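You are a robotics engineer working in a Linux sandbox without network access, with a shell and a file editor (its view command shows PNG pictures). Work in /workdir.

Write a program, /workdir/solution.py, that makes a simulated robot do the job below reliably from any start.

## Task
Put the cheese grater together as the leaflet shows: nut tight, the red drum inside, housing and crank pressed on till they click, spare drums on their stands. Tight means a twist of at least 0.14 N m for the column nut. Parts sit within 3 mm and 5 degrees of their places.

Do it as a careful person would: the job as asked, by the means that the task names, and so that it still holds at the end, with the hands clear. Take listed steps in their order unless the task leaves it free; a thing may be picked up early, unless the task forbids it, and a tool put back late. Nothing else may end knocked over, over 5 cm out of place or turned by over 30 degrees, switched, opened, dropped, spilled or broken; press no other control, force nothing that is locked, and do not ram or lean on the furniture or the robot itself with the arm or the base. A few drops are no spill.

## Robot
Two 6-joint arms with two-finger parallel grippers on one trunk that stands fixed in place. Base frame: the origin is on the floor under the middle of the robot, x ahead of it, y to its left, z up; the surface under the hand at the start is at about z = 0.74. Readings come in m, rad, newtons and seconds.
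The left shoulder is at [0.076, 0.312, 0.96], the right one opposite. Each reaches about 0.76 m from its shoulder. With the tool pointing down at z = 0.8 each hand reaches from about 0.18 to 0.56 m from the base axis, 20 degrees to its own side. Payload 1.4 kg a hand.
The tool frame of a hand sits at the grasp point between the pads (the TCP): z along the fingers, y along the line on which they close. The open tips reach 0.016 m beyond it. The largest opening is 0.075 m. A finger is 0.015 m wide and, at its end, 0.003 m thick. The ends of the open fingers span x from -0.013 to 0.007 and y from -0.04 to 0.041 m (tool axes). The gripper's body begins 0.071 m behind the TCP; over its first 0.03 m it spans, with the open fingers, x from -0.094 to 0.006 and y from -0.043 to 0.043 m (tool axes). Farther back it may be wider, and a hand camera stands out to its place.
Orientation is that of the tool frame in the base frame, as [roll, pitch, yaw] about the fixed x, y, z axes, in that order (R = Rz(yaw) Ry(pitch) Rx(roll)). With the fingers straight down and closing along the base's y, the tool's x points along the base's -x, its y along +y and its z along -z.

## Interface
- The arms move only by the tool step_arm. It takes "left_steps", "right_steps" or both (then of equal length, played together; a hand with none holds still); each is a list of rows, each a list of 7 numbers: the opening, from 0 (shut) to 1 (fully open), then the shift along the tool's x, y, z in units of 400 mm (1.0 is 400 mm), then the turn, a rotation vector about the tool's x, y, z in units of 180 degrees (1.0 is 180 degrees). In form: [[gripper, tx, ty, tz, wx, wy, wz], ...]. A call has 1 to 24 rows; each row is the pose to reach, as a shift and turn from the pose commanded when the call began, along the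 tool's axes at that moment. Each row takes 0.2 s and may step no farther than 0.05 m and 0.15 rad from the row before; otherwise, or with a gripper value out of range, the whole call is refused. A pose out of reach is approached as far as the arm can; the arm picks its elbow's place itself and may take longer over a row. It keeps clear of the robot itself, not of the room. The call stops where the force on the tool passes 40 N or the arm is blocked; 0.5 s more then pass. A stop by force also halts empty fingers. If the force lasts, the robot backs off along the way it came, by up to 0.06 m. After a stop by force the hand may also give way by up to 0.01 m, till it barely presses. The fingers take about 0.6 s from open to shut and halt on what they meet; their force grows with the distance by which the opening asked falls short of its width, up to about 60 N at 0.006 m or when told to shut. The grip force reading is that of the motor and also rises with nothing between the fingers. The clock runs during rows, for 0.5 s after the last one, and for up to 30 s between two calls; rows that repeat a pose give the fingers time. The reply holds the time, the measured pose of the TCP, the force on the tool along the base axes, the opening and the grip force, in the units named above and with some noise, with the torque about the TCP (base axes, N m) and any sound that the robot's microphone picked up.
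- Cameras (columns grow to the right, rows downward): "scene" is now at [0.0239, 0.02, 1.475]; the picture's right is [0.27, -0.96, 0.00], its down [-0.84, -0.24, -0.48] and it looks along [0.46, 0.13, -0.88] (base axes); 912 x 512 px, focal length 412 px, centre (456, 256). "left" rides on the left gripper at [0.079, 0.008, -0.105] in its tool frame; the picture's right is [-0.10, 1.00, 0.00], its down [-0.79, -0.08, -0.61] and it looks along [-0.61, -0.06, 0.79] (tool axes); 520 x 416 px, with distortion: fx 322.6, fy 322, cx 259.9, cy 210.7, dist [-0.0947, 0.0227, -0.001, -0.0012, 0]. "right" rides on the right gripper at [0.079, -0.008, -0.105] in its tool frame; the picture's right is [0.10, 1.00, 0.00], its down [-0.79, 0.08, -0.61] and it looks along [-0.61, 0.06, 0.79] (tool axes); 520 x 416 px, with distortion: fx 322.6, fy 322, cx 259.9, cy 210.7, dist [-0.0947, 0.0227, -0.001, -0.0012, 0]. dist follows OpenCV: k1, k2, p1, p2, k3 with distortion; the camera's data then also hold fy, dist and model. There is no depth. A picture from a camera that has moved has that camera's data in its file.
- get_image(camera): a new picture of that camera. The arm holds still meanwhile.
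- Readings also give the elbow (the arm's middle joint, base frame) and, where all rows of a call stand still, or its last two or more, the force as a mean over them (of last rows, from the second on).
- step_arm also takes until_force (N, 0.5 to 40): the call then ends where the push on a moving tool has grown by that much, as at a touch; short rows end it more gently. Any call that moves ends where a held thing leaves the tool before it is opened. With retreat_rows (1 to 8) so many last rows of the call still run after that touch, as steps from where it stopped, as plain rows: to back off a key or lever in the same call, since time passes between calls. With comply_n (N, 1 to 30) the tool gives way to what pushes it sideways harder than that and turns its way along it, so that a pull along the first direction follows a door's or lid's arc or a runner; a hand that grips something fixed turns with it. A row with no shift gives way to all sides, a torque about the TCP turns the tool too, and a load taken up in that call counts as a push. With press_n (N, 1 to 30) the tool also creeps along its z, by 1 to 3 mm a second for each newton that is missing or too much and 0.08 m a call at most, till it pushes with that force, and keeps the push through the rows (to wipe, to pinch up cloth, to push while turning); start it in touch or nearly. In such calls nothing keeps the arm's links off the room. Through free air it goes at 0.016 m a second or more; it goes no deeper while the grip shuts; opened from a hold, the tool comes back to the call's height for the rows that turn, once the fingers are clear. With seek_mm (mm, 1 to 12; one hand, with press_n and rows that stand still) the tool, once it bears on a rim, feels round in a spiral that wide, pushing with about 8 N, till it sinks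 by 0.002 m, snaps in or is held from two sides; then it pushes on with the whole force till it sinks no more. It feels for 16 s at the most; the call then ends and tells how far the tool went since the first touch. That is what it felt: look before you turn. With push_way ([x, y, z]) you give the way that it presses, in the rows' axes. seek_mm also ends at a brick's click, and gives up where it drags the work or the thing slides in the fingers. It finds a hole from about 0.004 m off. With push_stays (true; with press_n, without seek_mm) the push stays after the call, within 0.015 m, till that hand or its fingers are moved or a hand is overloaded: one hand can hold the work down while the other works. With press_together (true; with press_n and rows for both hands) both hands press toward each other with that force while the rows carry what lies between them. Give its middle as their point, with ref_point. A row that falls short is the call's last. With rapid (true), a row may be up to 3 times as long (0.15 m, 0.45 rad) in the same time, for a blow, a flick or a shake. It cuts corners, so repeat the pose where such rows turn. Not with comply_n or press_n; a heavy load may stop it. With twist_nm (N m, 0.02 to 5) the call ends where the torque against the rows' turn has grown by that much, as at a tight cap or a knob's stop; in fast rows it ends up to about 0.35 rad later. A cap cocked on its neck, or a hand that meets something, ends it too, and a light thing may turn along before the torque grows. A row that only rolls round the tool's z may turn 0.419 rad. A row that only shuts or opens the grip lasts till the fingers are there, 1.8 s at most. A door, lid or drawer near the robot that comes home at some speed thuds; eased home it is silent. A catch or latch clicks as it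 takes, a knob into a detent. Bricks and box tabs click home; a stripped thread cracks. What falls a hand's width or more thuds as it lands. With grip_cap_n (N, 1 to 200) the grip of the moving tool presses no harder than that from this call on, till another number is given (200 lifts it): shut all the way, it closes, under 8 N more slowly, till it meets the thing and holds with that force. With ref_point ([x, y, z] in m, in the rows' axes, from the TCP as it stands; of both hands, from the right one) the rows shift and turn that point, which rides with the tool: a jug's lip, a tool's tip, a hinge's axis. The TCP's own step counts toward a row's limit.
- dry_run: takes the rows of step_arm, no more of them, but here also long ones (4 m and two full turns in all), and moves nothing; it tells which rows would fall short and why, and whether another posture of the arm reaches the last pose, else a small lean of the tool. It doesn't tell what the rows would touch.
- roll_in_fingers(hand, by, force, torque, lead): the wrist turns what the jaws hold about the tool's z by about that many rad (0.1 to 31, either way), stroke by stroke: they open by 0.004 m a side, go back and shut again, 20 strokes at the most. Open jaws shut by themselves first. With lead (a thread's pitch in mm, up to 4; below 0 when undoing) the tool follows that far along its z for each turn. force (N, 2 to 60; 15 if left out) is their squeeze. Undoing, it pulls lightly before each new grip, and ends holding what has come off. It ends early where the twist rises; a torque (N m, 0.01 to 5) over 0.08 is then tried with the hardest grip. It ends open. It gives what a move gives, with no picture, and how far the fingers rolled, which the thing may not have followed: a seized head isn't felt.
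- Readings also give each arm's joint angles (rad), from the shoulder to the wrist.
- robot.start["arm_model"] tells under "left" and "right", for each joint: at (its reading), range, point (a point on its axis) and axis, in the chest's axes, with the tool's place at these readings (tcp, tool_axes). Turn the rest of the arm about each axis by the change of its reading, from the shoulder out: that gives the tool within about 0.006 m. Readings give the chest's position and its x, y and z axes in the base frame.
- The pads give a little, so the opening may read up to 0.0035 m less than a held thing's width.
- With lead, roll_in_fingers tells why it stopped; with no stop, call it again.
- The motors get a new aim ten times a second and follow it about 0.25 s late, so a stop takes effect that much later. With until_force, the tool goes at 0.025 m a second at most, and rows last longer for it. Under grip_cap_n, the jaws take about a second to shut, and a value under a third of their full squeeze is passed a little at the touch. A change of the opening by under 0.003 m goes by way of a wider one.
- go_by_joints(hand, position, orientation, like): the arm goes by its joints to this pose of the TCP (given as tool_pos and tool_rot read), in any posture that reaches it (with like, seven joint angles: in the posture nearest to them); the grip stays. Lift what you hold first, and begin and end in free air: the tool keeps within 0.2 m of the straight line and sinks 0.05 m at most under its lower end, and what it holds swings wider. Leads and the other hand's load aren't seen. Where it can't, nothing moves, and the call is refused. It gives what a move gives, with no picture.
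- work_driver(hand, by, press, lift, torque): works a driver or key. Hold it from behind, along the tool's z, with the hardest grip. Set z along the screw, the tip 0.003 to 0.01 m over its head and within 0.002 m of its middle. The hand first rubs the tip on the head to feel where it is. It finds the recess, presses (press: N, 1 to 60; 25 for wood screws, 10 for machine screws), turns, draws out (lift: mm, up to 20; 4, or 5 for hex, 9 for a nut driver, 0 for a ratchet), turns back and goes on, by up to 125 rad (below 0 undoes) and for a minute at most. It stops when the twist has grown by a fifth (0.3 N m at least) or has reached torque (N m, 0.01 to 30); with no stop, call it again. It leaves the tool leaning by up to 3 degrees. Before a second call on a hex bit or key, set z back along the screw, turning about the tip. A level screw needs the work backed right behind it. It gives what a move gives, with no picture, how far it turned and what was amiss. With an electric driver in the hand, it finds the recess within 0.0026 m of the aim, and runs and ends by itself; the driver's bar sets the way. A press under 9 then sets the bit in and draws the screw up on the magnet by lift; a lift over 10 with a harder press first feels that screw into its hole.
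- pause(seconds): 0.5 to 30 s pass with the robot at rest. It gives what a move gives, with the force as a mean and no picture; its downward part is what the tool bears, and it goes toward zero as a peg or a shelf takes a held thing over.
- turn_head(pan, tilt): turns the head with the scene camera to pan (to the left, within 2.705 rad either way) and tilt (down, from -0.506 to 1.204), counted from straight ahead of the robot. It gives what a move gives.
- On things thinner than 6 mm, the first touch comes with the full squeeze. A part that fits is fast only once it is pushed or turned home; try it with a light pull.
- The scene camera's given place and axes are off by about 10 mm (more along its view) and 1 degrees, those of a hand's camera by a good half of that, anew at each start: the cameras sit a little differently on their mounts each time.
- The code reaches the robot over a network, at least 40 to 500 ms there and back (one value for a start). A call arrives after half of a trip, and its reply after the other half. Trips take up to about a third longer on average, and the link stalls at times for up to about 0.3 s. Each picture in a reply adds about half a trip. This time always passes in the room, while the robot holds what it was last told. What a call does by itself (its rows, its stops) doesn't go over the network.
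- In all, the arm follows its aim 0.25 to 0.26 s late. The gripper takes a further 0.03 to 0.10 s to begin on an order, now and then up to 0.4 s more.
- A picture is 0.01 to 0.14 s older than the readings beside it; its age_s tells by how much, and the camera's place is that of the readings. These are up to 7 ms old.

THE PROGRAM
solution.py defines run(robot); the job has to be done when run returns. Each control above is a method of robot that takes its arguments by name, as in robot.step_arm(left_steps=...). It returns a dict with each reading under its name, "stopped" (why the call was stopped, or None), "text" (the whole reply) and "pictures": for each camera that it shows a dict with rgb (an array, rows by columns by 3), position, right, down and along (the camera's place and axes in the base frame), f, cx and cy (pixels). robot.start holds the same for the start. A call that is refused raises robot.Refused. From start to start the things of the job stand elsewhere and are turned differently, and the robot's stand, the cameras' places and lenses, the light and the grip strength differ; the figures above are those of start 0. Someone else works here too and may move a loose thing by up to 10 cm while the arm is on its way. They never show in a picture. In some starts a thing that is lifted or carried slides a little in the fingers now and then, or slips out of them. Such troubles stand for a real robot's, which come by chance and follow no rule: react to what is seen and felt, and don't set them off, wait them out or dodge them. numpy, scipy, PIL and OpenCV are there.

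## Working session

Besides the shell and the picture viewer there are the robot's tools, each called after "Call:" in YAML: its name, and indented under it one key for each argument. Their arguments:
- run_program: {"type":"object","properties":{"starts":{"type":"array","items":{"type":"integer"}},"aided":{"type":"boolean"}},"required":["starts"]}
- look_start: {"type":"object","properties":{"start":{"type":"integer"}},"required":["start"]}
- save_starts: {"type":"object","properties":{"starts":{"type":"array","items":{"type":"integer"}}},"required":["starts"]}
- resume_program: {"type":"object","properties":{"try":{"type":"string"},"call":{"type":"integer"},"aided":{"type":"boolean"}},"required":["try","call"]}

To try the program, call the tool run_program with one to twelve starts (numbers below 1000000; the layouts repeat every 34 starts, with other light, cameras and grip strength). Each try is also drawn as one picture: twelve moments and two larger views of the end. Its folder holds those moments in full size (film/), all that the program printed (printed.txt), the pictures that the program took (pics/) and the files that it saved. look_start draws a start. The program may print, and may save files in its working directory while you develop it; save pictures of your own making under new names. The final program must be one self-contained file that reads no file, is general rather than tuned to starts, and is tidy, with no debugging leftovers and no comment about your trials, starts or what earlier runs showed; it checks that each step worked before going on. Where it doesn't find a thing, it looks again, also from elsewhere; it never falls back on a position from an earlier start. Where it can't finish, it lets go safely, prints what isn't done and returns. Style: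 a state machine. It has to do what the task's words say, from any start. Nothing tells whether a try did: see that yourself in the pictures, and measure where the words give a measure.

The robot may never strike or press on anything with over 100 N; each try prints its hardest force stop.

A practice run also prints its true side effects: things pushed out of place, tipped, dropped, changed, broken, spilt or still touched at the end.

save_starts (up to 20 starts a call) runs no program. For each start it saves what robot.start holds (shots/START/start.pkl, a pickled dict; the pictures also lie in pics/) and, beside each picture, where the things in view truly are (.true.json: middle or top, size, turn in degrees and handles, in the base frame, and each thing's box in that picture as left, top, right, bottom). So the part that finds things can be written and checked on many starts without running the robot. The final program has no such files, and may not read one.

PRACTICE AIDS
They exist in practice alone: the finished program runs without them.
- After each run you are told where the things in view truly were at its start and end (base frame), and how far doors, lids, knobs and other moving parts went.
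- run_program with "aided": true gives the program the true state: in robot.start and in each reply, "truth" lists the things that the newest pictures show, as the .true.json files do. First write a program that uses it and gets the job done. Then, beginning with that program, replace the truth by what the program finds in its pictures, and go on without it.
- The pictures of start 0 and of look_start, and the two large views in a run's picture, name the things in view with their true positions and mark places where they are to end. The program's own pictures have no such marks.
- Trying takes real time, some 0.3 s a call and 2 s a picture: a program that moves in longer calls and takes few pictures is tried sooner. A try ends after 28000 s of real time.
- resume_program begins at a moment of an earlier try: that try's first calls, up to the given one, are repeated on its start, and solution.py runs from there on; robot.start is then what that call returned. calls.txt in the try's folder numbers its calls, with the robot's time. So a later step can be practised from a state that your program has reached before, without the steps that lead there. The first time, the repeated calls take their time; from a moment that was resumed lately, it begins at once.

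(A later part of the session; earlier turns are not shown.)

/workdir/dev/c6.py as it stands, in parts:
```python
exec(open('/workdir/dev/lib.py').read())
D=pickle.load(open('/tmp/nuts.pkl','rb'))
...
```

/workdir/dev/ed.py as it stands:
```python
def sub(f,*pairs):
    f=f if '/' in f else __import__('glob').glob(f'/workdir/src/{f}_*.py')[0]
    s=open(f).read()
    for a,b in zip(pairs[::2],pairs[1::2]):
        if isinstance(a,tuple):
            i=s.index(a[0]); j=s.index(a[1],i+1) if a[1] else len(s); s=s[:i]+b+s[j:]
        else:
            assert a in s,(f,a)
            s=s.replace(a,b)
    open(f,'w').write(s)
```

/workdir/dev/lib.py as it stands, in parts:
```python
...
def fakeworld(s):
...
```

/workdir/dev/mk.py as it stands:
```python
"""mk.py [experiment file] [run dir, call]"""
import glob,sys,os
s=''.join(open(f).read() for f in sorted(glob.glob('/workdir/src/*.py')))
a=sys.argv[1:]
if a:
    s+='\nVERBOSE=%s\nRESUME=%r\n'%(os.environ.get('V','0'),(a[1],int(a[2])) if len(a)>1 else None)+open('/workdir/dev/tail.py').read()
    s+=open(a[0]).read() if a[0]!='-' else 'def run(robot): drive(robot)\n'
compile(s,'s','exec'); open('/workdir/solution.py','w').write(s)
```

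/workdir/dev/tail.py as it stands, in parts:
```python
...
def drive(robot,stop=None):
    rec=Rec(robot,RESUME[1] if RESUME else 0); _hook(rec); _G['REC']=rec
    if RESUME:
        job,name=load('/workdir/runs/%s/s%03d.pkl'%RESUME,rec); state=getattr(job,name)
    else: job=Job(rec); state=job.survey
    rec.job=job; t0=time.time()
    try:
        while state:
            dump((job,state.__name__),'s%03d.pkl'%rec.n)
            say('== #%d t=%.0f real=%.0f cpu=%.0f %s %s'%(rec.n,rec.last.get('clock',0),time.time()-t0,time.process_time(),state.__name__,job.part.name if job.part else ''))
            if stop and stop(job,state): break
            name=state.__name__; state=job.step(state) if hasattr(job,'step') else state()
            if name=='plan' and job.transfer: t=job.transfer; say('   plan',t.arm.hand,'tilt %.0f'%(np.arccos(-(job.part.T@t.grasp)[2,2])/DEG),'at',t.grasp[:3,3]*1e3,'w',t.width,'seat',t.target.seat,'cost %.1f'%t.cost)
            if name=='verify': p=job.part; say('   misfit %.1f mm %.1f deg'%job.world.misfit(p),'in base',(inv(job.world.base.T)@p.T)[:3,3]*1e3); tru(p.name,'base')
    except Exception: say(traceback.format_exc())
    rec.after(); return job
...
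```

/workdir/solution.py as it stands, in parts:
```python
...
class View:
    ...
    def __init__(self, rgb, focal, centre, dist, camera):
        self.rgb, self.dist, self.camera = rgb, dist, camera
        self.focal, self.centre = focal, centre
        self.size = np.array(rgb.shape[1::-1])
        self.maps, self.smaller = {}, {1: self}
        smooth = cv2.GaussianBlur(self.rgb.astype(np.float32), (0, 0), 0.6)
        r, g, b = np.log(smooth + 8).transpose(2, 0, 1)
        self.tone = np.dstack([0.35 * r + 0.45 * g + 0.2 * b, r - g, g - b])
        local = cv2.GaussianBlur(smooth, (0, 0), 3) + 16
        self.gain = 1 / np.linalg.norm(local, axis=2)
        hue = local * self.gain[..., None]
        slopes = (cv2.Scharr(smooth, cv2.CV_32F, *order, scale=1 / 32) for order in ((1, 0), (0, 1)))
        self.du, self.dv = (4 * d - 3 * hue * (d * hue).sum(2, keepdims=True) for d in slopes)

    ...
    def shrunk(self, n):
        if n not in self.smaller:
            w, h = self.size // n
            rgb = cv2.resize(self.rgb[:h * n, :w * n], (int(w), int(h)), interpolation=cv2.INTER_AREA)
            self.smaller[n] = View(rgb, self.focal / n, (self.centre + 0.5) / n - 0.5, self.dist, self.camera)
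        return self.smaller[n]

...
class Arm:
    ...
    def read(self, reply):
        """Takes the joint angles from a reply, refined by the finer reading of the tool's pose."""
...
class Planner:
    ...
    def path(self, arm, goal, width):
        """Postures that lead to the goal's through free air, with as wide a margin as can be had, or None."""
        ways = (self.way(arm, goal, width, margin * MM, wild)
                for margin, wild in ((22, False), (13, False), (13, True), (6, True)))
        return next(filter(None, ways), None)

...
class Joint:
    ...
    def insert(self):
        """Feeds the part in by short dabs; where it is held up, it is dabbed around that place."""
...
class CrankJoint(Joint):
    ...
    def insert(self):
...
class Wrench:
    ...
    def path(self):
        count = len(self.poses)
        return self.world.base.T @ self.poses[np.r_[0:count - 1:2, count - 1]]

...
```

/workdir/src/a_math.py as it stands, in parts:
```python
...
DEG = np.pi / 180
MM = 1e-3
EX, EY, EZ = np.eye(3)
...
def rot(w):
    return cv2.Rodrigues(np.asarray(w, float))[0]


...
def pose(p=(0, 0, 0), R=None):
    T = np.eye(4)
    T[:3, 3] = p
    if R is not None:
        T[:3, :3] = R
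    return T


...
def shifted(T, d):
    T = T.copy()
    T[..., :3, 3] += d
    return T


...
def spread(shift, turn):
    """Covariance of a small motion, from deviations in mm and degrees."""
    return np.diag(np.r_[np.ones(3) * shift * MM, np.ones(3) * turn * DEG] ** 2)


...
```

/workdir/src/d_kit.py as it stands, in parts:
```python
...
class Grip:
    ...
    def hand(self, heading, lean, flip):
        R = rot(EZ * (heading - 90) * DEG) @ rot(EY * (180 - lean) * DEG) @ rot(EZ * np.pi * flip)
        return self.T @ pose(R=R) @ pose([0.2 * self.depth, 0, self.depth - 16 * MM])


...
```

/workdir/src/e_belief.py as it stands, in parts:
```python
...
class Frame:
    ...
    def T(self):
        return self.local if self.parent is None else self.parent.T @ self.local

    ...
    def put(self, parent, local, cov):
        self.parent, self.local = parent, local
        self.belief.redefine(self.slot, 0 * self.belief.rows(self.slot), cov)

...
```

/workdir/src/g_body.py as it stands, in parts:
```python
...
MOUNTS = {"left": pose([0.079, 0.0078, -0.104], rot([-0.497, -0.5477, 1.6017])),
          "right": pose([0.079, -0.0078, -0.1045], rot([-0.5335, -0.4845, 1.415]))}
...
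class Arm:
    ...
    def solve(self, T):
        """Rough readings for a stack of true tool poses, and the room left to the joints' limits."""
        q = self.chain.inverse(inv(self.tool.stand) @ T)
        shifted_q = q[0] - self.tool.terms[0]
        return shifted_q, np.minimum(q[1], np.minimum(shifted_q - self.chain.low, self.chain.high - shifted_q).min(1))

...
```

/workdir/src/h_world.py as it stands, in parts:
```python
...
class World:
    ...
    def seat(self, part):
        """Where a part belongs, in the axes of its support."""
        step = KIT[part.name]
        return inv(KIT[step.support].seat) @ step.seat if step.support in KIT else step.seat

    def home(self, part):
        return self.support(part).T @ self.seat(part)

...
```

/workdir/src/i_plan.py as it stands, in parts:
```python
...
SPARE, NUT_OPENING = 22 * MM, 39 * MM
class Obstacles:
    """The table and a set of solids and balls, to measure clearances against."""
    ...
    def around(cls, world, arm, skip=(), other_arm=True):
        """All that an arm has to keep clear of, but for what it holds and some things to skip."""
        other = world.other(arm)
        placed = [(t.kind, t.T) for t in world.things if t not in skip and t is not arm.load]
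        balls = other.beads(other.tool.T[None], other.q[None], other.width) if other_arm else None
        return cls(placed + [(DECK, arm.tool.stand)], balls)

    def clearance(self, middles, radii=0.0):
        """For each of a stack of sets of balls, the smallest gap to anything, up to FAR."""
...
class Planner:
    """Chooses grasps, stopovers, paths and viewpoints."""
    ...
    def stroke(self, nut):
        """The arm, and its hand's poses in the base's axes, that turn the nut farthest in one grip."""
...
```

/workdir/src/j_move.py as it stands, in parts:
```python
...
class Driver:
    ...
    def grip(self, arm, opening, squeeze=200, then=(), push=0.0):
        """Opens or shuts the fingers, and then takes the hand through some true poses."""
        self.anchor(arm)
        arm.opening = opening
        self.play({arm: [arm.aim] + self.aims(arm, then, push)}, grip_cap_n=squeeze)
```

```bash
cd /workdir; awk '/== #.*(fit|tighten|verify) nut/{p=1} /choose nut/{p=0} p' runs/032_start95/o.txt | grep -v ' pic ' | cut -c1-150 | head -150
```

```text
== #56 t=144 real=310 cpu=59 fit nut
     nut True q0.71 n82 s4 d[ 0.2  0.1 -1.3  0.6  0.   0.2] err [-7.6 -2.4 -0.9] tilt 0.2/1
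   > to 2 #59 h 8.6 [0.4 1.4 8.6] [ 0.6 -0.6  0.2] F [-1.4, -1.6, 1.9] w 0.0268
   > to 2 #61 h 8.8 [0.9 0.2 8.8] [ 0.5 -0.6  0. ] F [-3.2, -2.5, 2.5] w 0.0268
     nut True q0.70 n81 s1 d[ 0.1 -0.  -0.4  0.   0.1 -0. ] err [-8.5 -3.7 -0.7] tilt 0.1/0
     nut True q0.91 n28 s3 d[ 0.3 -0.3 -0.3 -0.1  0.1 -0. ] err [-8.4 -3.6 -0.7] tilt 0.2/0
   > to 2 #68 h 7.8 [0.4 0.8 7.8] [ 0.5 -0.4 -0. ] F [-0.9, 0.6, 2.4] w 0.0268
== #70 t=164 real=342 cpu=61 tighten nut
     nut True q0.83 n104 s12 d[-0.8  2.8  0.6 -0.2  0.1 -0.1] err [-7.9 -5.4 -0.1] tilt 0.1/0
   height 5.9 True
   truth nut [0.599, 0.007, 0.787] 86.0 0
   twist 0.11 [-0.21, 0.04, 0.07] 0.0272 [-1.4  0.9 -0.3]
   twist -0.03 [-0.14, 0.18, 0.1] 0.0272 [-1.8  1.  -0.4]
   twist 0.03 [-0.23, 0.02, 0.0] 0.027 [-1.9  0.8  0.5]
   twist 0.00 [-0.09, 0.19, 0.09] 0.027 [-2.   1.2 -1.7]
   twist 0.26 [-0.16, -0.08, -0.03] 0.027 [-3.2 -0.3 -0.2]
     base False q0.31 n309 s6 d[-0.1  0.7 -1.3  0.2 -0.6 -0.2] err [-4.4 -3.6  1. ] tilt 0.0/0
     board False q0.37 n326 s5 d[ 0.5  0.9  0.6 -0.4  0.2 -0.2] 
     column False q0.20 n363 s3 d[ 0.1  0.5 -0.4  0.1 -0.1 -0.4] err [-4.3 -3.8 -0.2] tilt 0.6/0
     nut True q0.42 n64 s9 d[0.4 2.6 1.  0.2 0.  0.1] err [-5.6 -3.  -0.3] tilt 0.2/0
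   height 5.6 True
   truth nut [0.596, 0.005, 0.787] -76.0 0
   twist 0.07 [-0.1, 0.19, 0.05] 0.0268 [-3.5  0.5 -2.8]
   twist 0.16 [-0.22, -0.02, 0.05] 0.0268 [-3.4 -0.4 -3.5]
   twist -0.05 [-0.13, 0.19, 0.07] 0.027 [-3.2  0.6 -3.3]
   twist 0.10 [-0.21, 0.09, 0.09] 0.027 [-3.8  0.1 -3.9]
   twist 0.14 [-0.11, 0.07, 0.06] 0.0272 [-3.6  0.6 -3.6]
   twist 0.02 [-0.21, 0.13, 0.11] 0.0272 [-3.4  0.3 -3.1]
     base False q0.31 n287 s3 d[-0.5 -1.  -1.   0.2  0.1  0. ] err [-4.7 -2.4  1. ] tilt 0.0/0
     board False q0.38 n340 s12 d[ 0.  -0.8  0.1  0.2  0.4  0.1] 
     column False q0.28 n340 s6 d[-0.7  1.3 -1.   0.1  0.2 -0.3] err [-3.7 -2.6 -0.2] tilt 0.6/0
     nut True q0.52 n75 s10 d[ 0.2 10.4  2.2 -0.   0.   0.1] err [-4.4 -1.5  8.2] tilt 0.1/0
   height 13.1 True
   truth nut [0.594, 0.004, 0.786] 93.0 0
   twist -0.00 [0.08, 0.04, 0.08] 0.0272 [-3.8 -0.6 -3.5]
   twist -0.05 [-0.19, 0.15, 0.09] 0.0272 [-3.   0.8 -2.7]
   twist 0.09 [-0.07, -0.07, 0.06] 0.0272 [-3.8  0.3 -3.9]
   twist 0.19 [-0.06, 0.08, 0.07] 0.0272 [-3.4  0.9 -3.9]
   twist 0.22 [-0.14, 0.02, 0.11] 0.0272 [-3.9  0.  -3.8]
   twist 0.23 [-0.16, -0.02, 0.13] 0.027 [-5.  -1.4 -3.9]
     base False q0.34 n305 s6 d[-1.5  0.8 -1.3  0.2 -0.6 -0.2] err [-3.4 -1.9  1. ] tilt 0.0/0
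     board False q0.36 n333 s3 d[ 1.1 -0.3  0.2 -0.3 -0.1 -0.2] 
     column False q0.24 n345 s12 d[-0.4  1.8 -2.1 -0.3  0.1  0.2] err [-1.4 -1.1 -0.2] tilt 0.6/0
     nut True q0.53 n75 s16 d[-1.2 13.4  0.1 -0.  -0.  -0.3] err [-3.6 -2.3 11. ] tilt 0.2/0
   height 15.9 True
   truth nut [0.593, 0.004, 0.786] -100.0 0
   twist 0.16 [0.0, 0.26, 0.19] 0.0272 [-2.8  2.4 -3.6]
   twist 0.45 [-0.21, -0.05, 0.08] 0.0268 [-5.  -0.5 -4. ]
     nut True q0.82 n75 s4 d[-0.2  1.6  0.2  0.1  0.   0.2] err [-3.2 -2.5 -0.3] tilt 0.2/0
   height 4.7 True
   truth nut [0.592, 0.003, 0.786] -164.0 0
   twist 0.26 [-0.02, -0.04, 0.08] 0.0268 [-4.1  0.5 -4.1]
     nut False q0.70 n75 s47 d[ 2.1  1.3 -1.5  0.  -0.4 -0. ] err [-3.1 -1.5 -1.9] tilt 0.0/0
   height 3.0 False
   truth nut [0.592, 0.003, 0.786] 164.0 0
   twist 0.49 [0.03, -0.19, 0.12] 0.0268 [-5.3 -1.4 -3.9]
   twist 0.26 [-0.03, 0.0, 0.11] 0.0268 [-4.7 -0.2 -4.4]
   twist 0.41 [-0.26, -0.35, 0.08] 0.0268 [-4.9 -0.6 -4.4]
== #127 t=316 real=1651 cpu=159 verify nut
     nut True q0.82 n102 s21 d[ 0.3  1.2 -0.2 -0.9 -0.2 -0.2] err [-4.7 -2.4  0.3] tilt 0.6/0
     nut True q0.80 n99 s3 d[-0.   0.4 -0.2  0.2  0.   0.1] err [-5.5 -3.9  0.3] tilt 0.7/0
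     nut True q0.82 n85 s14 d[ 0.6  0.   0.4 -0.3 -0.2  0. ] err [-6.  -3.6  0.3] tilt 0.9/0
PRINT Trouble: the nut is not home.
   misfit 4.2 mm 0.9 deg in base [55.2 46.8 24.5]
   truth nut [0.592, 0.003, 0.785] 58.0 0
   truth base [0.547, 0.06, 0.768] -92.0 0
== #133 t=333 real=1666 cpu=162 tighten nut
     nut True q0.81 n102 s9 d[-0.1  1.  -0.1 -0.2  0.   0.2] err [-7.1 -3.5  0.1] tilt 0.2/0
   height 4.0 True
   truth nut [0.592, 0.003, 0.785] 58.0 0
   twist -0.04 [-0.16, 0.3, 0.09] 0.0272 [-1.1  1.4 -1.2]
   twist 0.03 [0.12, 0.06, 0.1] 0.0272 [-1.2  1.9 -2.1]
   twist 0.09 [-0.22, 0.06, 0.04] 0.0272 [-2.  1. -2.]
   twist 0.08 [-0.04, 0.07, 0.07] 0.0274 [-1.8  1.7 -2.1]
   twist 0.02 [-0.1, 0.07, 0.08] 0.0272 [-1.7  2.1 -2.4]
   twist -0.07 [0.08, 0.24, 0.09] 0.0274 [-1.8  2.  -2.1]
   twist 0.11 [0.02, 0.09, 0.09] 0.0272 [-1.7  1.3 -2. ]
   twist 0.04 [-0.06, 0.21, 0.07] 0.027 [-2.1  1.2 -2.1]
   twist 0.00 [-0.01, 0.14, 0.06] 0.027 [-1.5  2.  -2.3]
   twist 0.03 [-0.1, 0.1, 0.07] 0.0272 [-1.6  2.1 -2.3]
   twist 0.15 [0.0, 0.04, 0.08] 0.027 [-2.4  0.9 -2.2]
     nut True q0.81 n77 s7 d[-0.6  0.3  0.2 -0.   0.1 -0.2] err [-3.2 -3.8  0.4] tilt 0.2/0
   height 3.4 True
   truth nut [0.589, 0.002, 0.784] 68.0 0
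   twist -0.05 [-0.13, 0.32, 0.11] 0.0272 [-2.3  2.3 -1.8]
   twist -0.00 [-0.05, 0.15, 0.09] 0.0272 [-2.7  1.9 -1.9]
   twist 0.02 [0.01, 0.35, 0.12] 0.0272 [-2.4  2.7 -1.9]
   twist 0.21 [0.1, -0.23, 0.11] 0.0272 [-2.7  1.4 -2.2]
   twist 0.24 [0.16, 0.01, 0.13] 0.0272 [-2.6  1.5 -2.1]
     nut True q0.81 n77 s16 d[-0.9 -0.2 -0.  -0.2  0.1 -0.3] err [-3.3 -5.3 -0.1] tilt 0.3/0
   height 2.9 True
   truth nut [0.589, 0.002, 0.784] -91.0 0
   twist -0.01 [-0.17, 0.24, 0.05] 0.0272 [-1.7  2.1 -2. ]
   twist 0.07 [-0.08, 0.06, 0.1] 0.0272 [-3.1  1.6 -2.4]
   twist 0.13 [0.0, 0.06, 0.07] 0.0272 [-2.7  1.9 -2.2]
   twist -0.01 [0.05, -0.05, 0.08] 0.0272 [-3.   2.2 -0.2]
   twist 0.02 [-0.2, 0.15, -0.01] 0.0272 [-2.2  1.9 -2.1]
   twist 0.08 [-0.16, 0.08, 0.03] 0.027 [-3.   0.5 -2.2]
     nut True q0.73 n77 s24 d[-0.9 -1.4  1.  -0.1  0.3  0. ] err [-5.6 -7.8 -0.2] tilt 0.1/0
   height 1.8 True
   truth nut [0.589, 0.002, 0.783] 77.0 0
   twist -0.05 [0.11, 0.38, 0.06] 0.027 [-0.8  3.  -2.1]
   twist 0.04 [-0.13, 0.11, 0.08] 0.0268 [-2.1  1.2 -1.9]
   twist 0.10 [-0.07, -0.02, 0.12] 0.0268 [-3.4  1.2 -2.1]
   twist 0.06 [0.02, 0.05, 0.05] 0.027 [-3.3  1.2 -1.8]
   twist 0.17 [0.11, -0.07, 0.07] 0.027 [-3.1  1.6 -1.5]
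   twist 0.04 [-0.09, 0.21, 0.03] 0.027 [-1.8  0.6  0.5]
   twist 0.09 [-0.09, 0.43, 0.1] 0.0272 [-2.3  2.1 -1.8]
   twist -0.03 [-0.21, 0.05, 0.07] 0.0272 [-3.2  1.4 -1.5]
   twist 0.09 [0.03, -0.11, 0.08] 0.0272 [-3.4  1.6 -0.7]
   twist 0.12 [-0.03, -0.23, 0.1] 0.0272 [-3.3  1.1 -0.8]
   twist -0.04 [-0.13, 0.22, -0.02] 0.0272 [-2.6  2.  -0.2]
     board False q0.35 n240 s26 d[-0.5 -0.8  0.   0.1 -0.6  0.1] 
     nut True q0.81 n77 s15 d[-0.5 -1.7  0.1 -0.4  0.  -0.2] err [-5.  -5.9  0.4] tilt 0.3/0
   height 1.4 False
   truth nut [0.588, 0.001, 0.782] 89.0 0
   twist -0.01 [-0.11, 0.14, 0.07] 0.0272 [-3.8  0.4 -1.2]
   twist 0.09 [-0.01, 0.05, 0.01] 0.0272 [-2.7  1.4 -0.2]
   twist 0.19 [-0.09, 0.04, 0.06] 0.0272 [-1.8  1.3 -1.6]
   twist -0.01 [-0.12, -0.05, -0.04] 0.0272 [-2.   0.2 -1.5]
   twist 0.04 [-0.34, -0.09, 0.03] 0.0272 [-1.8  1.1 -1.1]
   twist 0.13 [-0.14, -0.08, 0.01] 0.027 [-2.3  0.7 -0.2]
   twist 0.08 [-0.06, -0.21, 0.08] 0.027 [-2.1  1.9 -0. ]
   twist -0.07 [0.0, 0.22, 0.05] 0.027 [-2.   1.6 -0.5]
   twist 0.07 [-0.15, -0.12, 0.06] 0.0268 [-2.   2.2  0.7]
   twist 0.17 [-0.06, -0.05, 0.09] 0.0268 [-1.7  1.9 -0.5]
   twist 0.11 [-0.05, 0.3, 0.05] 0.027 [-2.   1.4 -1.6]
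     base False q0.37 n260 s13 d[-1.3  0.7  0.6  0.  -1.2  0.2] err [-4.8 -6.1  1. ] tilt 0.0/0
     nut True q0.83 n103 s18 d[ 1.3 -3.5  1.3 -0.7  0.1 -0.1] err [-6.6 -6.2 -0.5] tilt 0.4/0
   height 0.7 False
   truth nut [0.588, 0.001, 0.781] 100.0 0
   twist 0.01 [-0.08, -0.19, 0.0] 0.0268 [-0.6  2.2  1.6]
   twist 0.16 [-0.09, 0.1, 0.07] 0.027 [-0.2  2.2  1. ]
   twist 0.03 [-0.14, -0.09, 0.02] 0.027 [-0.7  1.  -1.3]
   twist 0.01 [0.01, -0.2, 0.04] 0.0272 [-0.9  2.3  0.2]
   twist 0.08 [-0.05, 0.25, 0.04] 0.027 [-0.1  3.3  1.4]
   twist 0.20 [-0.02, 0.09, 0.1] 0.0272 [-0.4  1.6 -2.1]
   twist 0.53 [-0.07, -0.12, 0.39] 0.027 [-1.8 -0.3 -0.9]
     nut True q0.84 n105 s14 d[-0.4 -3.5  0.5 -0.7  0.1  0. ] err [-6.1 -6.1 -0.4] tilt 0.4/0
   height 0.6 False
   truth nut [0.588, 0.001, 0.781] -104.0 0
   twist 0.42 [-0.05, 0.21, 0.29] 0.0268 [3.2 3.8 1.9]
  #249 NOTE None ["right hand out of reach, approached as far as the arm can: row 1 (row 1: the arm can't take that pose from this posture; short by 0
PRINT Trouble: a pose was out of reach.
== #249 t=661 real=2096 cpu=167 recover nut
== #252 t=665 real=2098 cpu=167 verify nut
     nut True q0.82 n103 s14 d[-0.   0.2 -0.6 -0.3 -0.1 -0.2] err [-4.6 -6.9 -0.3] tilt 0.5/0
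   misfit 0.6 mm 0.5 deg in base [55.  47.5 19.9]
   truth nut [0.586, 0.002, 0.781] -105.0 0
   truth base [0.542, 0.06, 0.768] -94.0 0
```

```bash
cd /workdir; free -g; nproc; cat /sys/fs/cgroup/memory.max 2>/dev/null; /usr/bin/time -v python3 -c "exec(open('solution.py').read())" 2>&1 | grep -E 'Maximum res|Elapsed'; grep -B1 'base False' runs/032_start95/o.txt | grep pic | head; cat dev/six.py; for r in runs/032*; do echo $r $(grep -c 'base False' $r/o.txt) $(grep -c ' pic ' $r/o.txt) $(grep '== ' $r/o.txt | tail -1); done
```

```text
               total        used        free      shared  buff/cache   available
Mem:               3           0           2           0           1           3
Swap:              0           0           0
2
  #86 pic right
  #99 pic right
  #112 pic right
  #232 pic right
import sys; A=sys.argv[1:]; sys.argv=['x']
exec(open('/workdir/dev/show.py').read())
ims=[]
for a in A:
    if '_' in a: r=a; continue
    W,v,tr=at(r,int(a.rstrip('b')),not a.endswith('b'))
    im=draw(W,v,1.25)
    if v.camera.name=='scene': im=cv2.resize(im[60:600,140:976],(650,420),interpolation=cv2.INTER_AREA)
    ims.append(im)
grid(ims,3)
runs/032_start35 0 37 == #139 t=403 real=1699 cpu=166 tighten nut
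runs/032_start38 0 103 == #339 t=917 real=2193 cpu=237 finish
runs/032_start41 0 99 == #335 t=909 real=2299 cpu=241 finish
runs/032_start45 0 22 == #53 t=154 real=334 cpu=66 fit nut
runs/032_start46 0 103 == #337 t=929 real=2261 cpu=216 finish
runs/032_start48 0 92 == #320 t=801 real=2148 cpu=233 finish
runs/032_start51 0 93 == #315 t=967 real=2219 cpu=222 finish
runs/032_start58 0 97 == #367 t=1076 real=2293 cpu=208 finish
runs/032_start65 0 11 == #24 t=90 real=256 cpu=53 inspect column
runs/032_start68 2 114 == #417 t=1037 real=2363 cpu=245 finish
runs/032_start70 0 43 == #199 t=711 real=1965 cpu=178 tighten nut
runs/032_start95 4 106 == #459 t=1071 real=2545 cpu=234 finish
```

```bash
cd /workdir; cat > /tmp/p4.py <<'E'
import sys; sys.path.insert(0,'/workdir/dev')
from ed import sub
sub('c','self.maps, self.smaller = {}, {1: self}','self.maps, self.smaller = {}, {}',
'''        if n not in self.smaller:''','''        if n > 1 and n not in self.smaller:''','return self.smaller[n]','return self.smaller.get(n, self)')
sub('/workdir/dev/tail.py',"cpu=%.0f %s %s'%(rec.n,rec.last.get('clock',0),time.time()-t0,","mem=%d,cpu=%.0f %s %s'%(rec.n,rec.last.get('clock',0),time.time()-t0,__import__('resource').getrusage(0).ru_maxrss>>10,")
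E
python3 /tmp/p4.py; python3 dev/mk.py -; python3 -c "
import resource
import cv2,scipy.linalg,scipy.spatial,scipy.spatial.transform
print(resource.getrusage(0).ru_maxrss>>10)
exec(open('solution.py').read());print(resource.getrusage(0).ru_maxrss>>10)"; python3 dev/fake.py '[6]'; grep '== ' /tmp/f/6/o.txt | awk 'NR%12==0'; python3 dev/six.py 032_start95 86 99 112 117 120 232
```

```text
76
99
6 t=539 calls 286 cpu 19 [] ['PRINT The grater is assembled.']
== #50 t=106 real=5 mem=102,cpu=9 fit column
== #93 t=188 real=8 mem=110,cpu=12 plan green drum
== #127 t=244 real=10 mem=110,cpu=14 choose blue drum
== #165 t=313 real=13 mem=110,cpu=18 inspect red drum
== #207 t=394 real=15 mem=110,cpu=19 fit crank
== #243 t=458 real=17 mem=110,cpu=21 pick pusher
== #282 t=527 real=19 mem=110,cpu=24 review 
```

View /workdir/v/a.png

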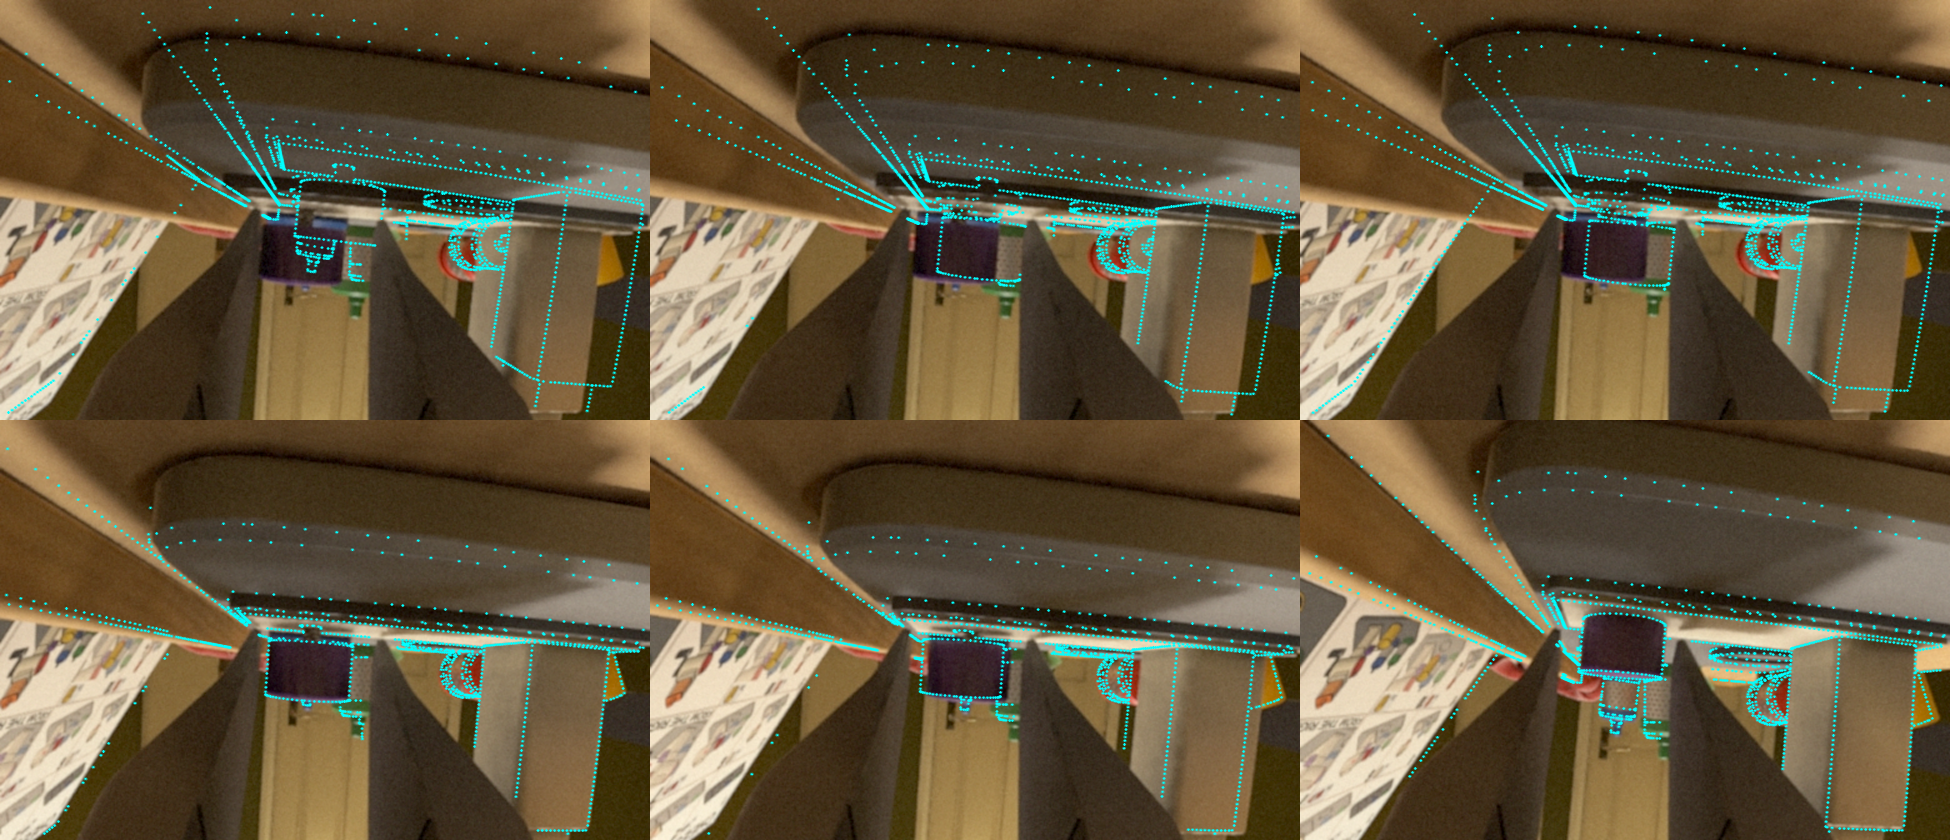

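```bash
cd /workdir; cat > dev/t17.py <<'E'
exec(open('/workdir/dev/lib.py').read())
for s in eval(sys.argv[1]):
    world=fakeworld(s); nut=world.parts['nut']; c=world.parts['column']; c.put(None,world.home(c),spread(0,0))
    print(s,world.base.T[:2,3])
    for arm in world.arms:
      o=''
      for lean in np.arange(-50,56,5):
            G = pose(12.5 * MM * EZ, rot(EY * (180 - lean) * DEG)) @ pose([1 * MM, 0, -10 * MM])
            poses = np.array([world.seat(nut) @ pose(R=rot(-EZ * turn * DEG)) @ G for turn in range(0, 480, 4)])
            q, room = arm.solve(world.base.T @ poses)
            free = room > 0.03
            if free.any():
                beads = arm.beads(world.base.T @ poses[free], q[free], NUT_OPENING)
                free[free] = Obstacles.around(world, arm, [nut], other_arm=False).clearance(*beads) > -1.5 * MM
            r=np.flatnonzero(np.diff(np.r_[False, free, False])).reshape(-1, 2)
            if len(r): o+=' %d:%d'%(lean,4*(np.diff(r).max()-1))
      print('  ',arm.hand,o)
print([(l,int(((pose(12.5 * MM * EZ, rot(EY * (180 - l) * DEG)) @ pose([1 * MM, 0, -10 * MM])@MOUNTS['left'])[2,3]+.006)*1e3)) for l in range(-50,56,10)])
E
python3 dev/t17.py '[0,2,27,24,13,18,9,6,7,17,1,4]'
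```

```text
0 [0.55 0.11]
   left  -40:4 -35:4 -30:0 30:72 35:36 40:16 45:24 50:16
   right  45:8 50:16 55:20
2 [0.55 0.11]
   left  -40:4 -35:0 -30:0 30:68 35:36 40:16 45:24 50:16
   right  45:8 50:8 55:12
27 [0.55 0.06]
   left  35:20 40:8 45:20 50:16
   right  35:12 40:8 45:16 50:24 55:28
24 [0.55 0.01]
   left  45:12 50:16
   right  30:60 35:36
13 [0.55 0.01]
   left  45:12 50:16
   right  -50:0 -45:0 -40:4 -35:0 -30:0 30:60 35:36 40:16 45:24 50:28 55:28
18 [ 0.55 -0.04]
   left  50:8
   right  -50:8 -45:8 -40:8 -35:8 -30:4 -25:4 -20:0 25:64 30:96 35:36 40:20 45:24 50:28 55:28
9 [0.6  0.01]
   left 
   right  45:0 50:8 55:12
6 [0.5  0.11]
   left  -40:16 -35:16 -30:16 -25:16 -20:16 -15:12 -10:8 -5:4 20:108 25:128 30:136 35:36 40:36 45:40 50:16
   right  -40:0 30:36 35:20 40:16 45:16 50:12 55:12
7 [0.5  0.06]
   left  -40:8 -35:8 -30:4 -25:4 -20:4 -15:0 25:80 30:108 35:36 40:32 45:40 50:16
   right  -40:8 -35:4 -30:4 -25:4 -20:0 25:60 30:92 35:36 40:32 45:36 50:40 55:40
17 [0.5  0.01]
   left  -40:0 -35:0 30:60 35:28 40:24 45:32 50:16
   right  -35:12 -30:12 -25:12 -20:12 -15:8 -10:4 20:84 25:112 30:112 35:36 40:8 45:8 50:8 55:8
1 [ 0.45 -0.09]
   left  35:4 40:20 45:32 50:16
   right  -50:12 -45:12 -40:40 -35:44 -30:44 -25:48 -20:56 -15:56 -10:68 -5:88 0:232 5:232 10:228 15:228 20:220 25:216 30:212 35:60 40:56 45:56 50:44 55:40
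4 [0.4  0.11]
   left  -45:0 -40:44 -35:44 -30:48 -25:52 -20:60 -15:64 -10:76 -5:108 0:220 5:220 10:228 15:228 20:220 25:220 30:212 35:72 40:68 45:72 50:16 55:0
   right  -15:12 -10:20 -5:20 0:12 5:4 15:136 20:124 25:120 30:120 35:36 40:20 45:20 50:20 55:20
[(-50, 153), (-40, 157), (-30, 157), (-20, 152), (-10, 144), (0, 132), (10, 116), (20, 98), (30, 77), (40, 54), (50, 30)]
```

```bash
cd /workdir; sed -n '/^class Chain/,$p' src/a_math.py; awk '/== #.*(tighten) nut/{p=1} /choose nut/{p=0} p' runs/031_start43/o.txt | grep -E 'truth base|height' | paste - - | cut -c1-100 | awk 'NR%2'
```

```text
class Chain:
    """Forward and closed-form inverse kinematics of one arm, from its arm_model."""

    USED = [0, 1, 3, 4, 5, 6]

    def __init__(self, model, chest):
        back = pose(chest)
        points, axes = [], []
        for i in self.USED:
            a, p = unit(model["axis"][i]), np.array(model["point"][i])
            points.append(apply(back, p))
            axes.append(np.round(back[:3, :3] @ a))
            back = back @ turned(np.eye(4), -a * model["at"][i], p)
        self.points, self.axes = np.array(points), np.array(axes)
        self.home = back @ pose(model["tcp"], np.array(model["tool_axes"]).T)
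        self.home[:3, :3] = np.round(self.home[:3, :3])
        self.low, self.high = np.array(model["range"])[self.USED].T
        p = self.points
        wrist = np.array([p[5][0], p[0][1], p[5][2]])
        self.wrist_in_tool = apply(inv(self.home), wrist)
        self.upper, self.fore = norm(p[2] - p[1]), norm(p[3] - p[2])
        self.crook = np.arctan2(p[3][0] - p[2][0], p[3][2] - p[2][2])
        self.neck = wrist[2] - p[3][2]
        self.sign = self.axes[0][2]

    def links(self, q):
        T, out = np.eye(4), []
        for a, p, angle in zip(self.axes, self.points, q):
            R = rot(a * angle)
            T = T @ pose(p - R @ p, R)
            out.append(T)
        return out

    def forward(self, q):
        return self.links(q)[-1] @ self.home

    def elbow_and_wrist(self, q):
        """Places of the third and fourth joints for a stack of joint angles."""
        out = np.column_stack([np.cos(q[:, 0]), self.sign * np.sin(q[:, 0]), 0 * q[:, 0]])
        lean, slope = q[:, 1:2], q[:, 1:2] + q[:, 2:3] + self.crook
        shoulder = self.points[1] + (self.points[1, 0] - self.points[0, 0]) * (out - EX)
        elbow = shoulder + self.upper * (np.sin(lean) * out + np.cos(lean) * EZ)
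        return elbow, elbow + self.fore * (np.sin(slope) * out + np.cos(slope) * EZ)

    def jacobian(self, q):
        """Shift of the TCP and turn of the tool, in the base frame, per joint angle."""
        links = self.links(q)
        tcp = (links[-1] @ self.home)[:3, 3]
        axes = np.array([T[:3, :3] @ a for T, a in zip(links, self.axes)])
        points = np.array([apply(T, p) for T, p in zip(links, self.points)])
        return np.vstack([np.cross(axes, tcp - points).T, axes.T])

    def inverse(self, T):
        """Joint angles for a stack of tool poses, and the room (rad) left to the nearest limit."""
        T = np.asarray(T).reshape(-1, 4, 4)
        p = self.points
        w = T[:, :3, :3] @ self.wrist_in_tool + T[:, :3, 3]
        yaw = np.arctan2(w[:, 1] - p[0][1], w[:, 0] - p[0][0])
        c, s = np.cos(yaw), np.sin(yaw)
        x, z = T[:, :3, 0], T[:, :3, 2]
        z_out, z_side = c * z[:, 0] + s * z[:, 1], c * z[:, 1] - s * z[:, 0]
        pitch = np.arctan2(z_out, z[:, 2]) % (2 * np.pi)
        out = np.hypot(w[:, 0] - p[0][0], w[:, 1] - p[0][1]) - (p[1][0] - p[0][0]) - self.neck * np.sin(pitch)
        up = w[:, 2] - p[1][2] - self.neck * np.cos(pitch)
        cos_bend = (out ** 2 + up ** 2 - self.upper ** 2 - self.fore ** 2) / (2 * self.upper * self.fore)
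        bend = np.arccos(np.clip(cos_bend, -1, 1))
        lean = np.arctan2(out, up) - np.arctan2(self.fore * np.sin(bend), self.upper + self.fore * np.cos(bend))
        x_unrolled = np.column_stack([c * np.cos(pitch), s * np.cos(pitch), -np.sin(pitch)])
        roll = np.arctan2((np.cross(x_unrolled, x) * z).sum(1), (x_unrolled * x).sum(1))
        elbow = bend - self.crook
        q = np.column_stack([self.sign * yaw, lean, elbow, wrap(pitch - lean - elbow),
                             np.arccos(np.clip(self.sign * z_side, -1, 1)), self.sign * roll])
        room = np.minimum(q - self.low, self.high - q).min(1)
        stretch = np.where(cos_bend < 1, bend, -np.sqrt(2 * np.abs(cos_bend - 1)))
        return q, np.minimum(room, 0.7 * (stretch - 0.34))
   height 7.3	   truth base [0.602, 0.012, 0.768] -90.0 0
   height 4.7	   truth base [0.6, 0.012, 0.768] -91.0 0
   height 2.7	   truth base [0.601, 0.011, 0.768] -91.0 0
   height 0.8	   truth base [0.601, 0.011, 0.768] -91.0 0
```

```bash
cd /workdir; cat > /tmp/p5.py <<'E'
import sys; sys.path.insert(0,'/workdir/dev')
from ed import sub
sub('i',('    def stroke(self, nut):','    def gaps'),
'''    def stroke(self, nut):
        """The arm, and its hand's poses in the base's axes, that turn the nut best in one grip."""
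        world, best = self.world, (0, None, None)
        for arm, lean in product(world.arms, np.arange(-50, 66, 2.5)):
            G = pose(12.5 * MM * EZ, rot(EY * (180 - lean) * DEG)) @ pose([1 * MM, 0, -10 * MM])
            poses = np.array([world.seat(nut) @ pose(R=rot(-EZ * turn * DEG)) @ G for turn in range(0, 480, 4)])
            q, room = arm.solve(world.base.T @ poses)
            middles, radii = arm.beads(world.base.T @ poses, q, NUT_OPENING)
            obstacles = Obstacles.around(world, arm, [nut], other_arm=False)
            for palm_room, worth in ((8 * MM, 1.0), (4 * MM, 0.7), (0, 0.4)):
                free = room > 0.03
                if free.any():
                    free[free] = obstacles.clearance(middles[free], radii + palm_room * (radii > 0.01)) > -1.5 * MM
                for first, last in np.flatnonzero(np.diff(np.r_[False, free, False])).reshape(-1, 2):
                    spare = max(last - first - 28, 0) // 2
                    merit = worth * (min(last - first, 28) - 1) * np.cos(lean * DEG) ** 2
                    best = max(best, (merit, arm, poses[first + spare:last - spare]), key=lambda entry: entry[0])
        return best[1:]

''')
E
python3 /tmp/p5.py; cat > dev/t13.py <<'E'
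exec(open('/workdir/dev/lib.py').read())
for s in eval(sys.argv[1]):
  o=''
  for dx in eval(sys.argv[2]):
    w=fakeworld(s); nut=w.parts['nut']; c=w.parts['column']; c.put(None,w.home(c),spread(0,0))
    for t in w.things: t.local=shifted(t.local,dx*MM*EX)
    arm,P=Planner(w).stroke(nut)
    if arm is None: o+=' | %d: NONE'%dx; continue
    m,r=arm.beads(w.base.T@P,arm.solve(w.base.T@P)[0],NUT_OPENING); cl=Obstacles.around(w,arm,[nut],False).clearance(m[:,r>.01],r[r>.01]).min()
    o+=' | %d: %s lean %.0f arc %d clear %.0f'%(dx,arm.hand[0],np.arccos(-P[0,2,2])/DEG,4*len(P)-4,cl*1e3)
  print(s,o)
E
python3 dev/t13.py '[0,27,24,18,9,17,7,1]' '[-10,0,8,16,24]'
```

```text
0  | -10: l lean 28 arc 72 clear 3 | 0: l lean 28 arc 52 clear 3 | 8: l lean 32 arc 28 clear 8 | 16: l lean 32 arc 20 clear 8 | 24: l lean 35 arc 24 clear 4
27  | -10: l lean 33 arc 16 clear 8 | 0: r lean 50 arc 20 clear 7 | 8: r lean 50 arc 16 clear 7 | 16: r lean 52 arc 16 clear 7 | 24: r lean 55 arc 20 clear 3
24  | -10: r lean 28 arc 52 clear 3 | 0: r lean 32 arc 28 clear 8 | 8: r lean 32 arc 20 clear 8 | 16: r lean 35 arc 24 clear 4 | 24: r lean 35 arc 16 clear 4
18  | -10: r lean 28 arc 100 clear 3 | 0: r lean 28 arc 84 clear 3 | 8: r lean 28 arc 68 clear 3 | 16: r lean 28 arc 44 clear 3 | 24: r lean 32 arc 28 clear 8
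9  | -10: r lean 52 arc 12 clear 7 | 0: r lean 52 arc 12 clear 3 | 8: r lean 52 arc 8 clear 3 | 16: r lean 55 arc 8 clear 3 | 24: r lean 55 arc 4 clear 3
17  | -10: r lean 20 arc 108 clear 10 | 0: r lean 23 arc 104 clear 8 | 8: r lean 23 arc 88 clear 8 | 16: r lean 23 arc 68 clear 8 | 24: r lean 28 arc 88 clear 3
7  | -10: l lean 23 arc 84 clear 8 | 0: l lean 28 arc 96 clear 3 | 8: l lean 28 arc 84 clear 3 | 16: l lean 28 arc 72 clear 3 | 24: l lean 28 arc 48 clear 3
1  | -10: r lean 0 arc 112 clear 23 | 0: r lean 0 arc 112 clear 23 | 8: r lean 0 arc 112 clear 23 | 16: r lean 2 arc 112 clear 20 | 24: r lean 3 arc 112 clear 9
```

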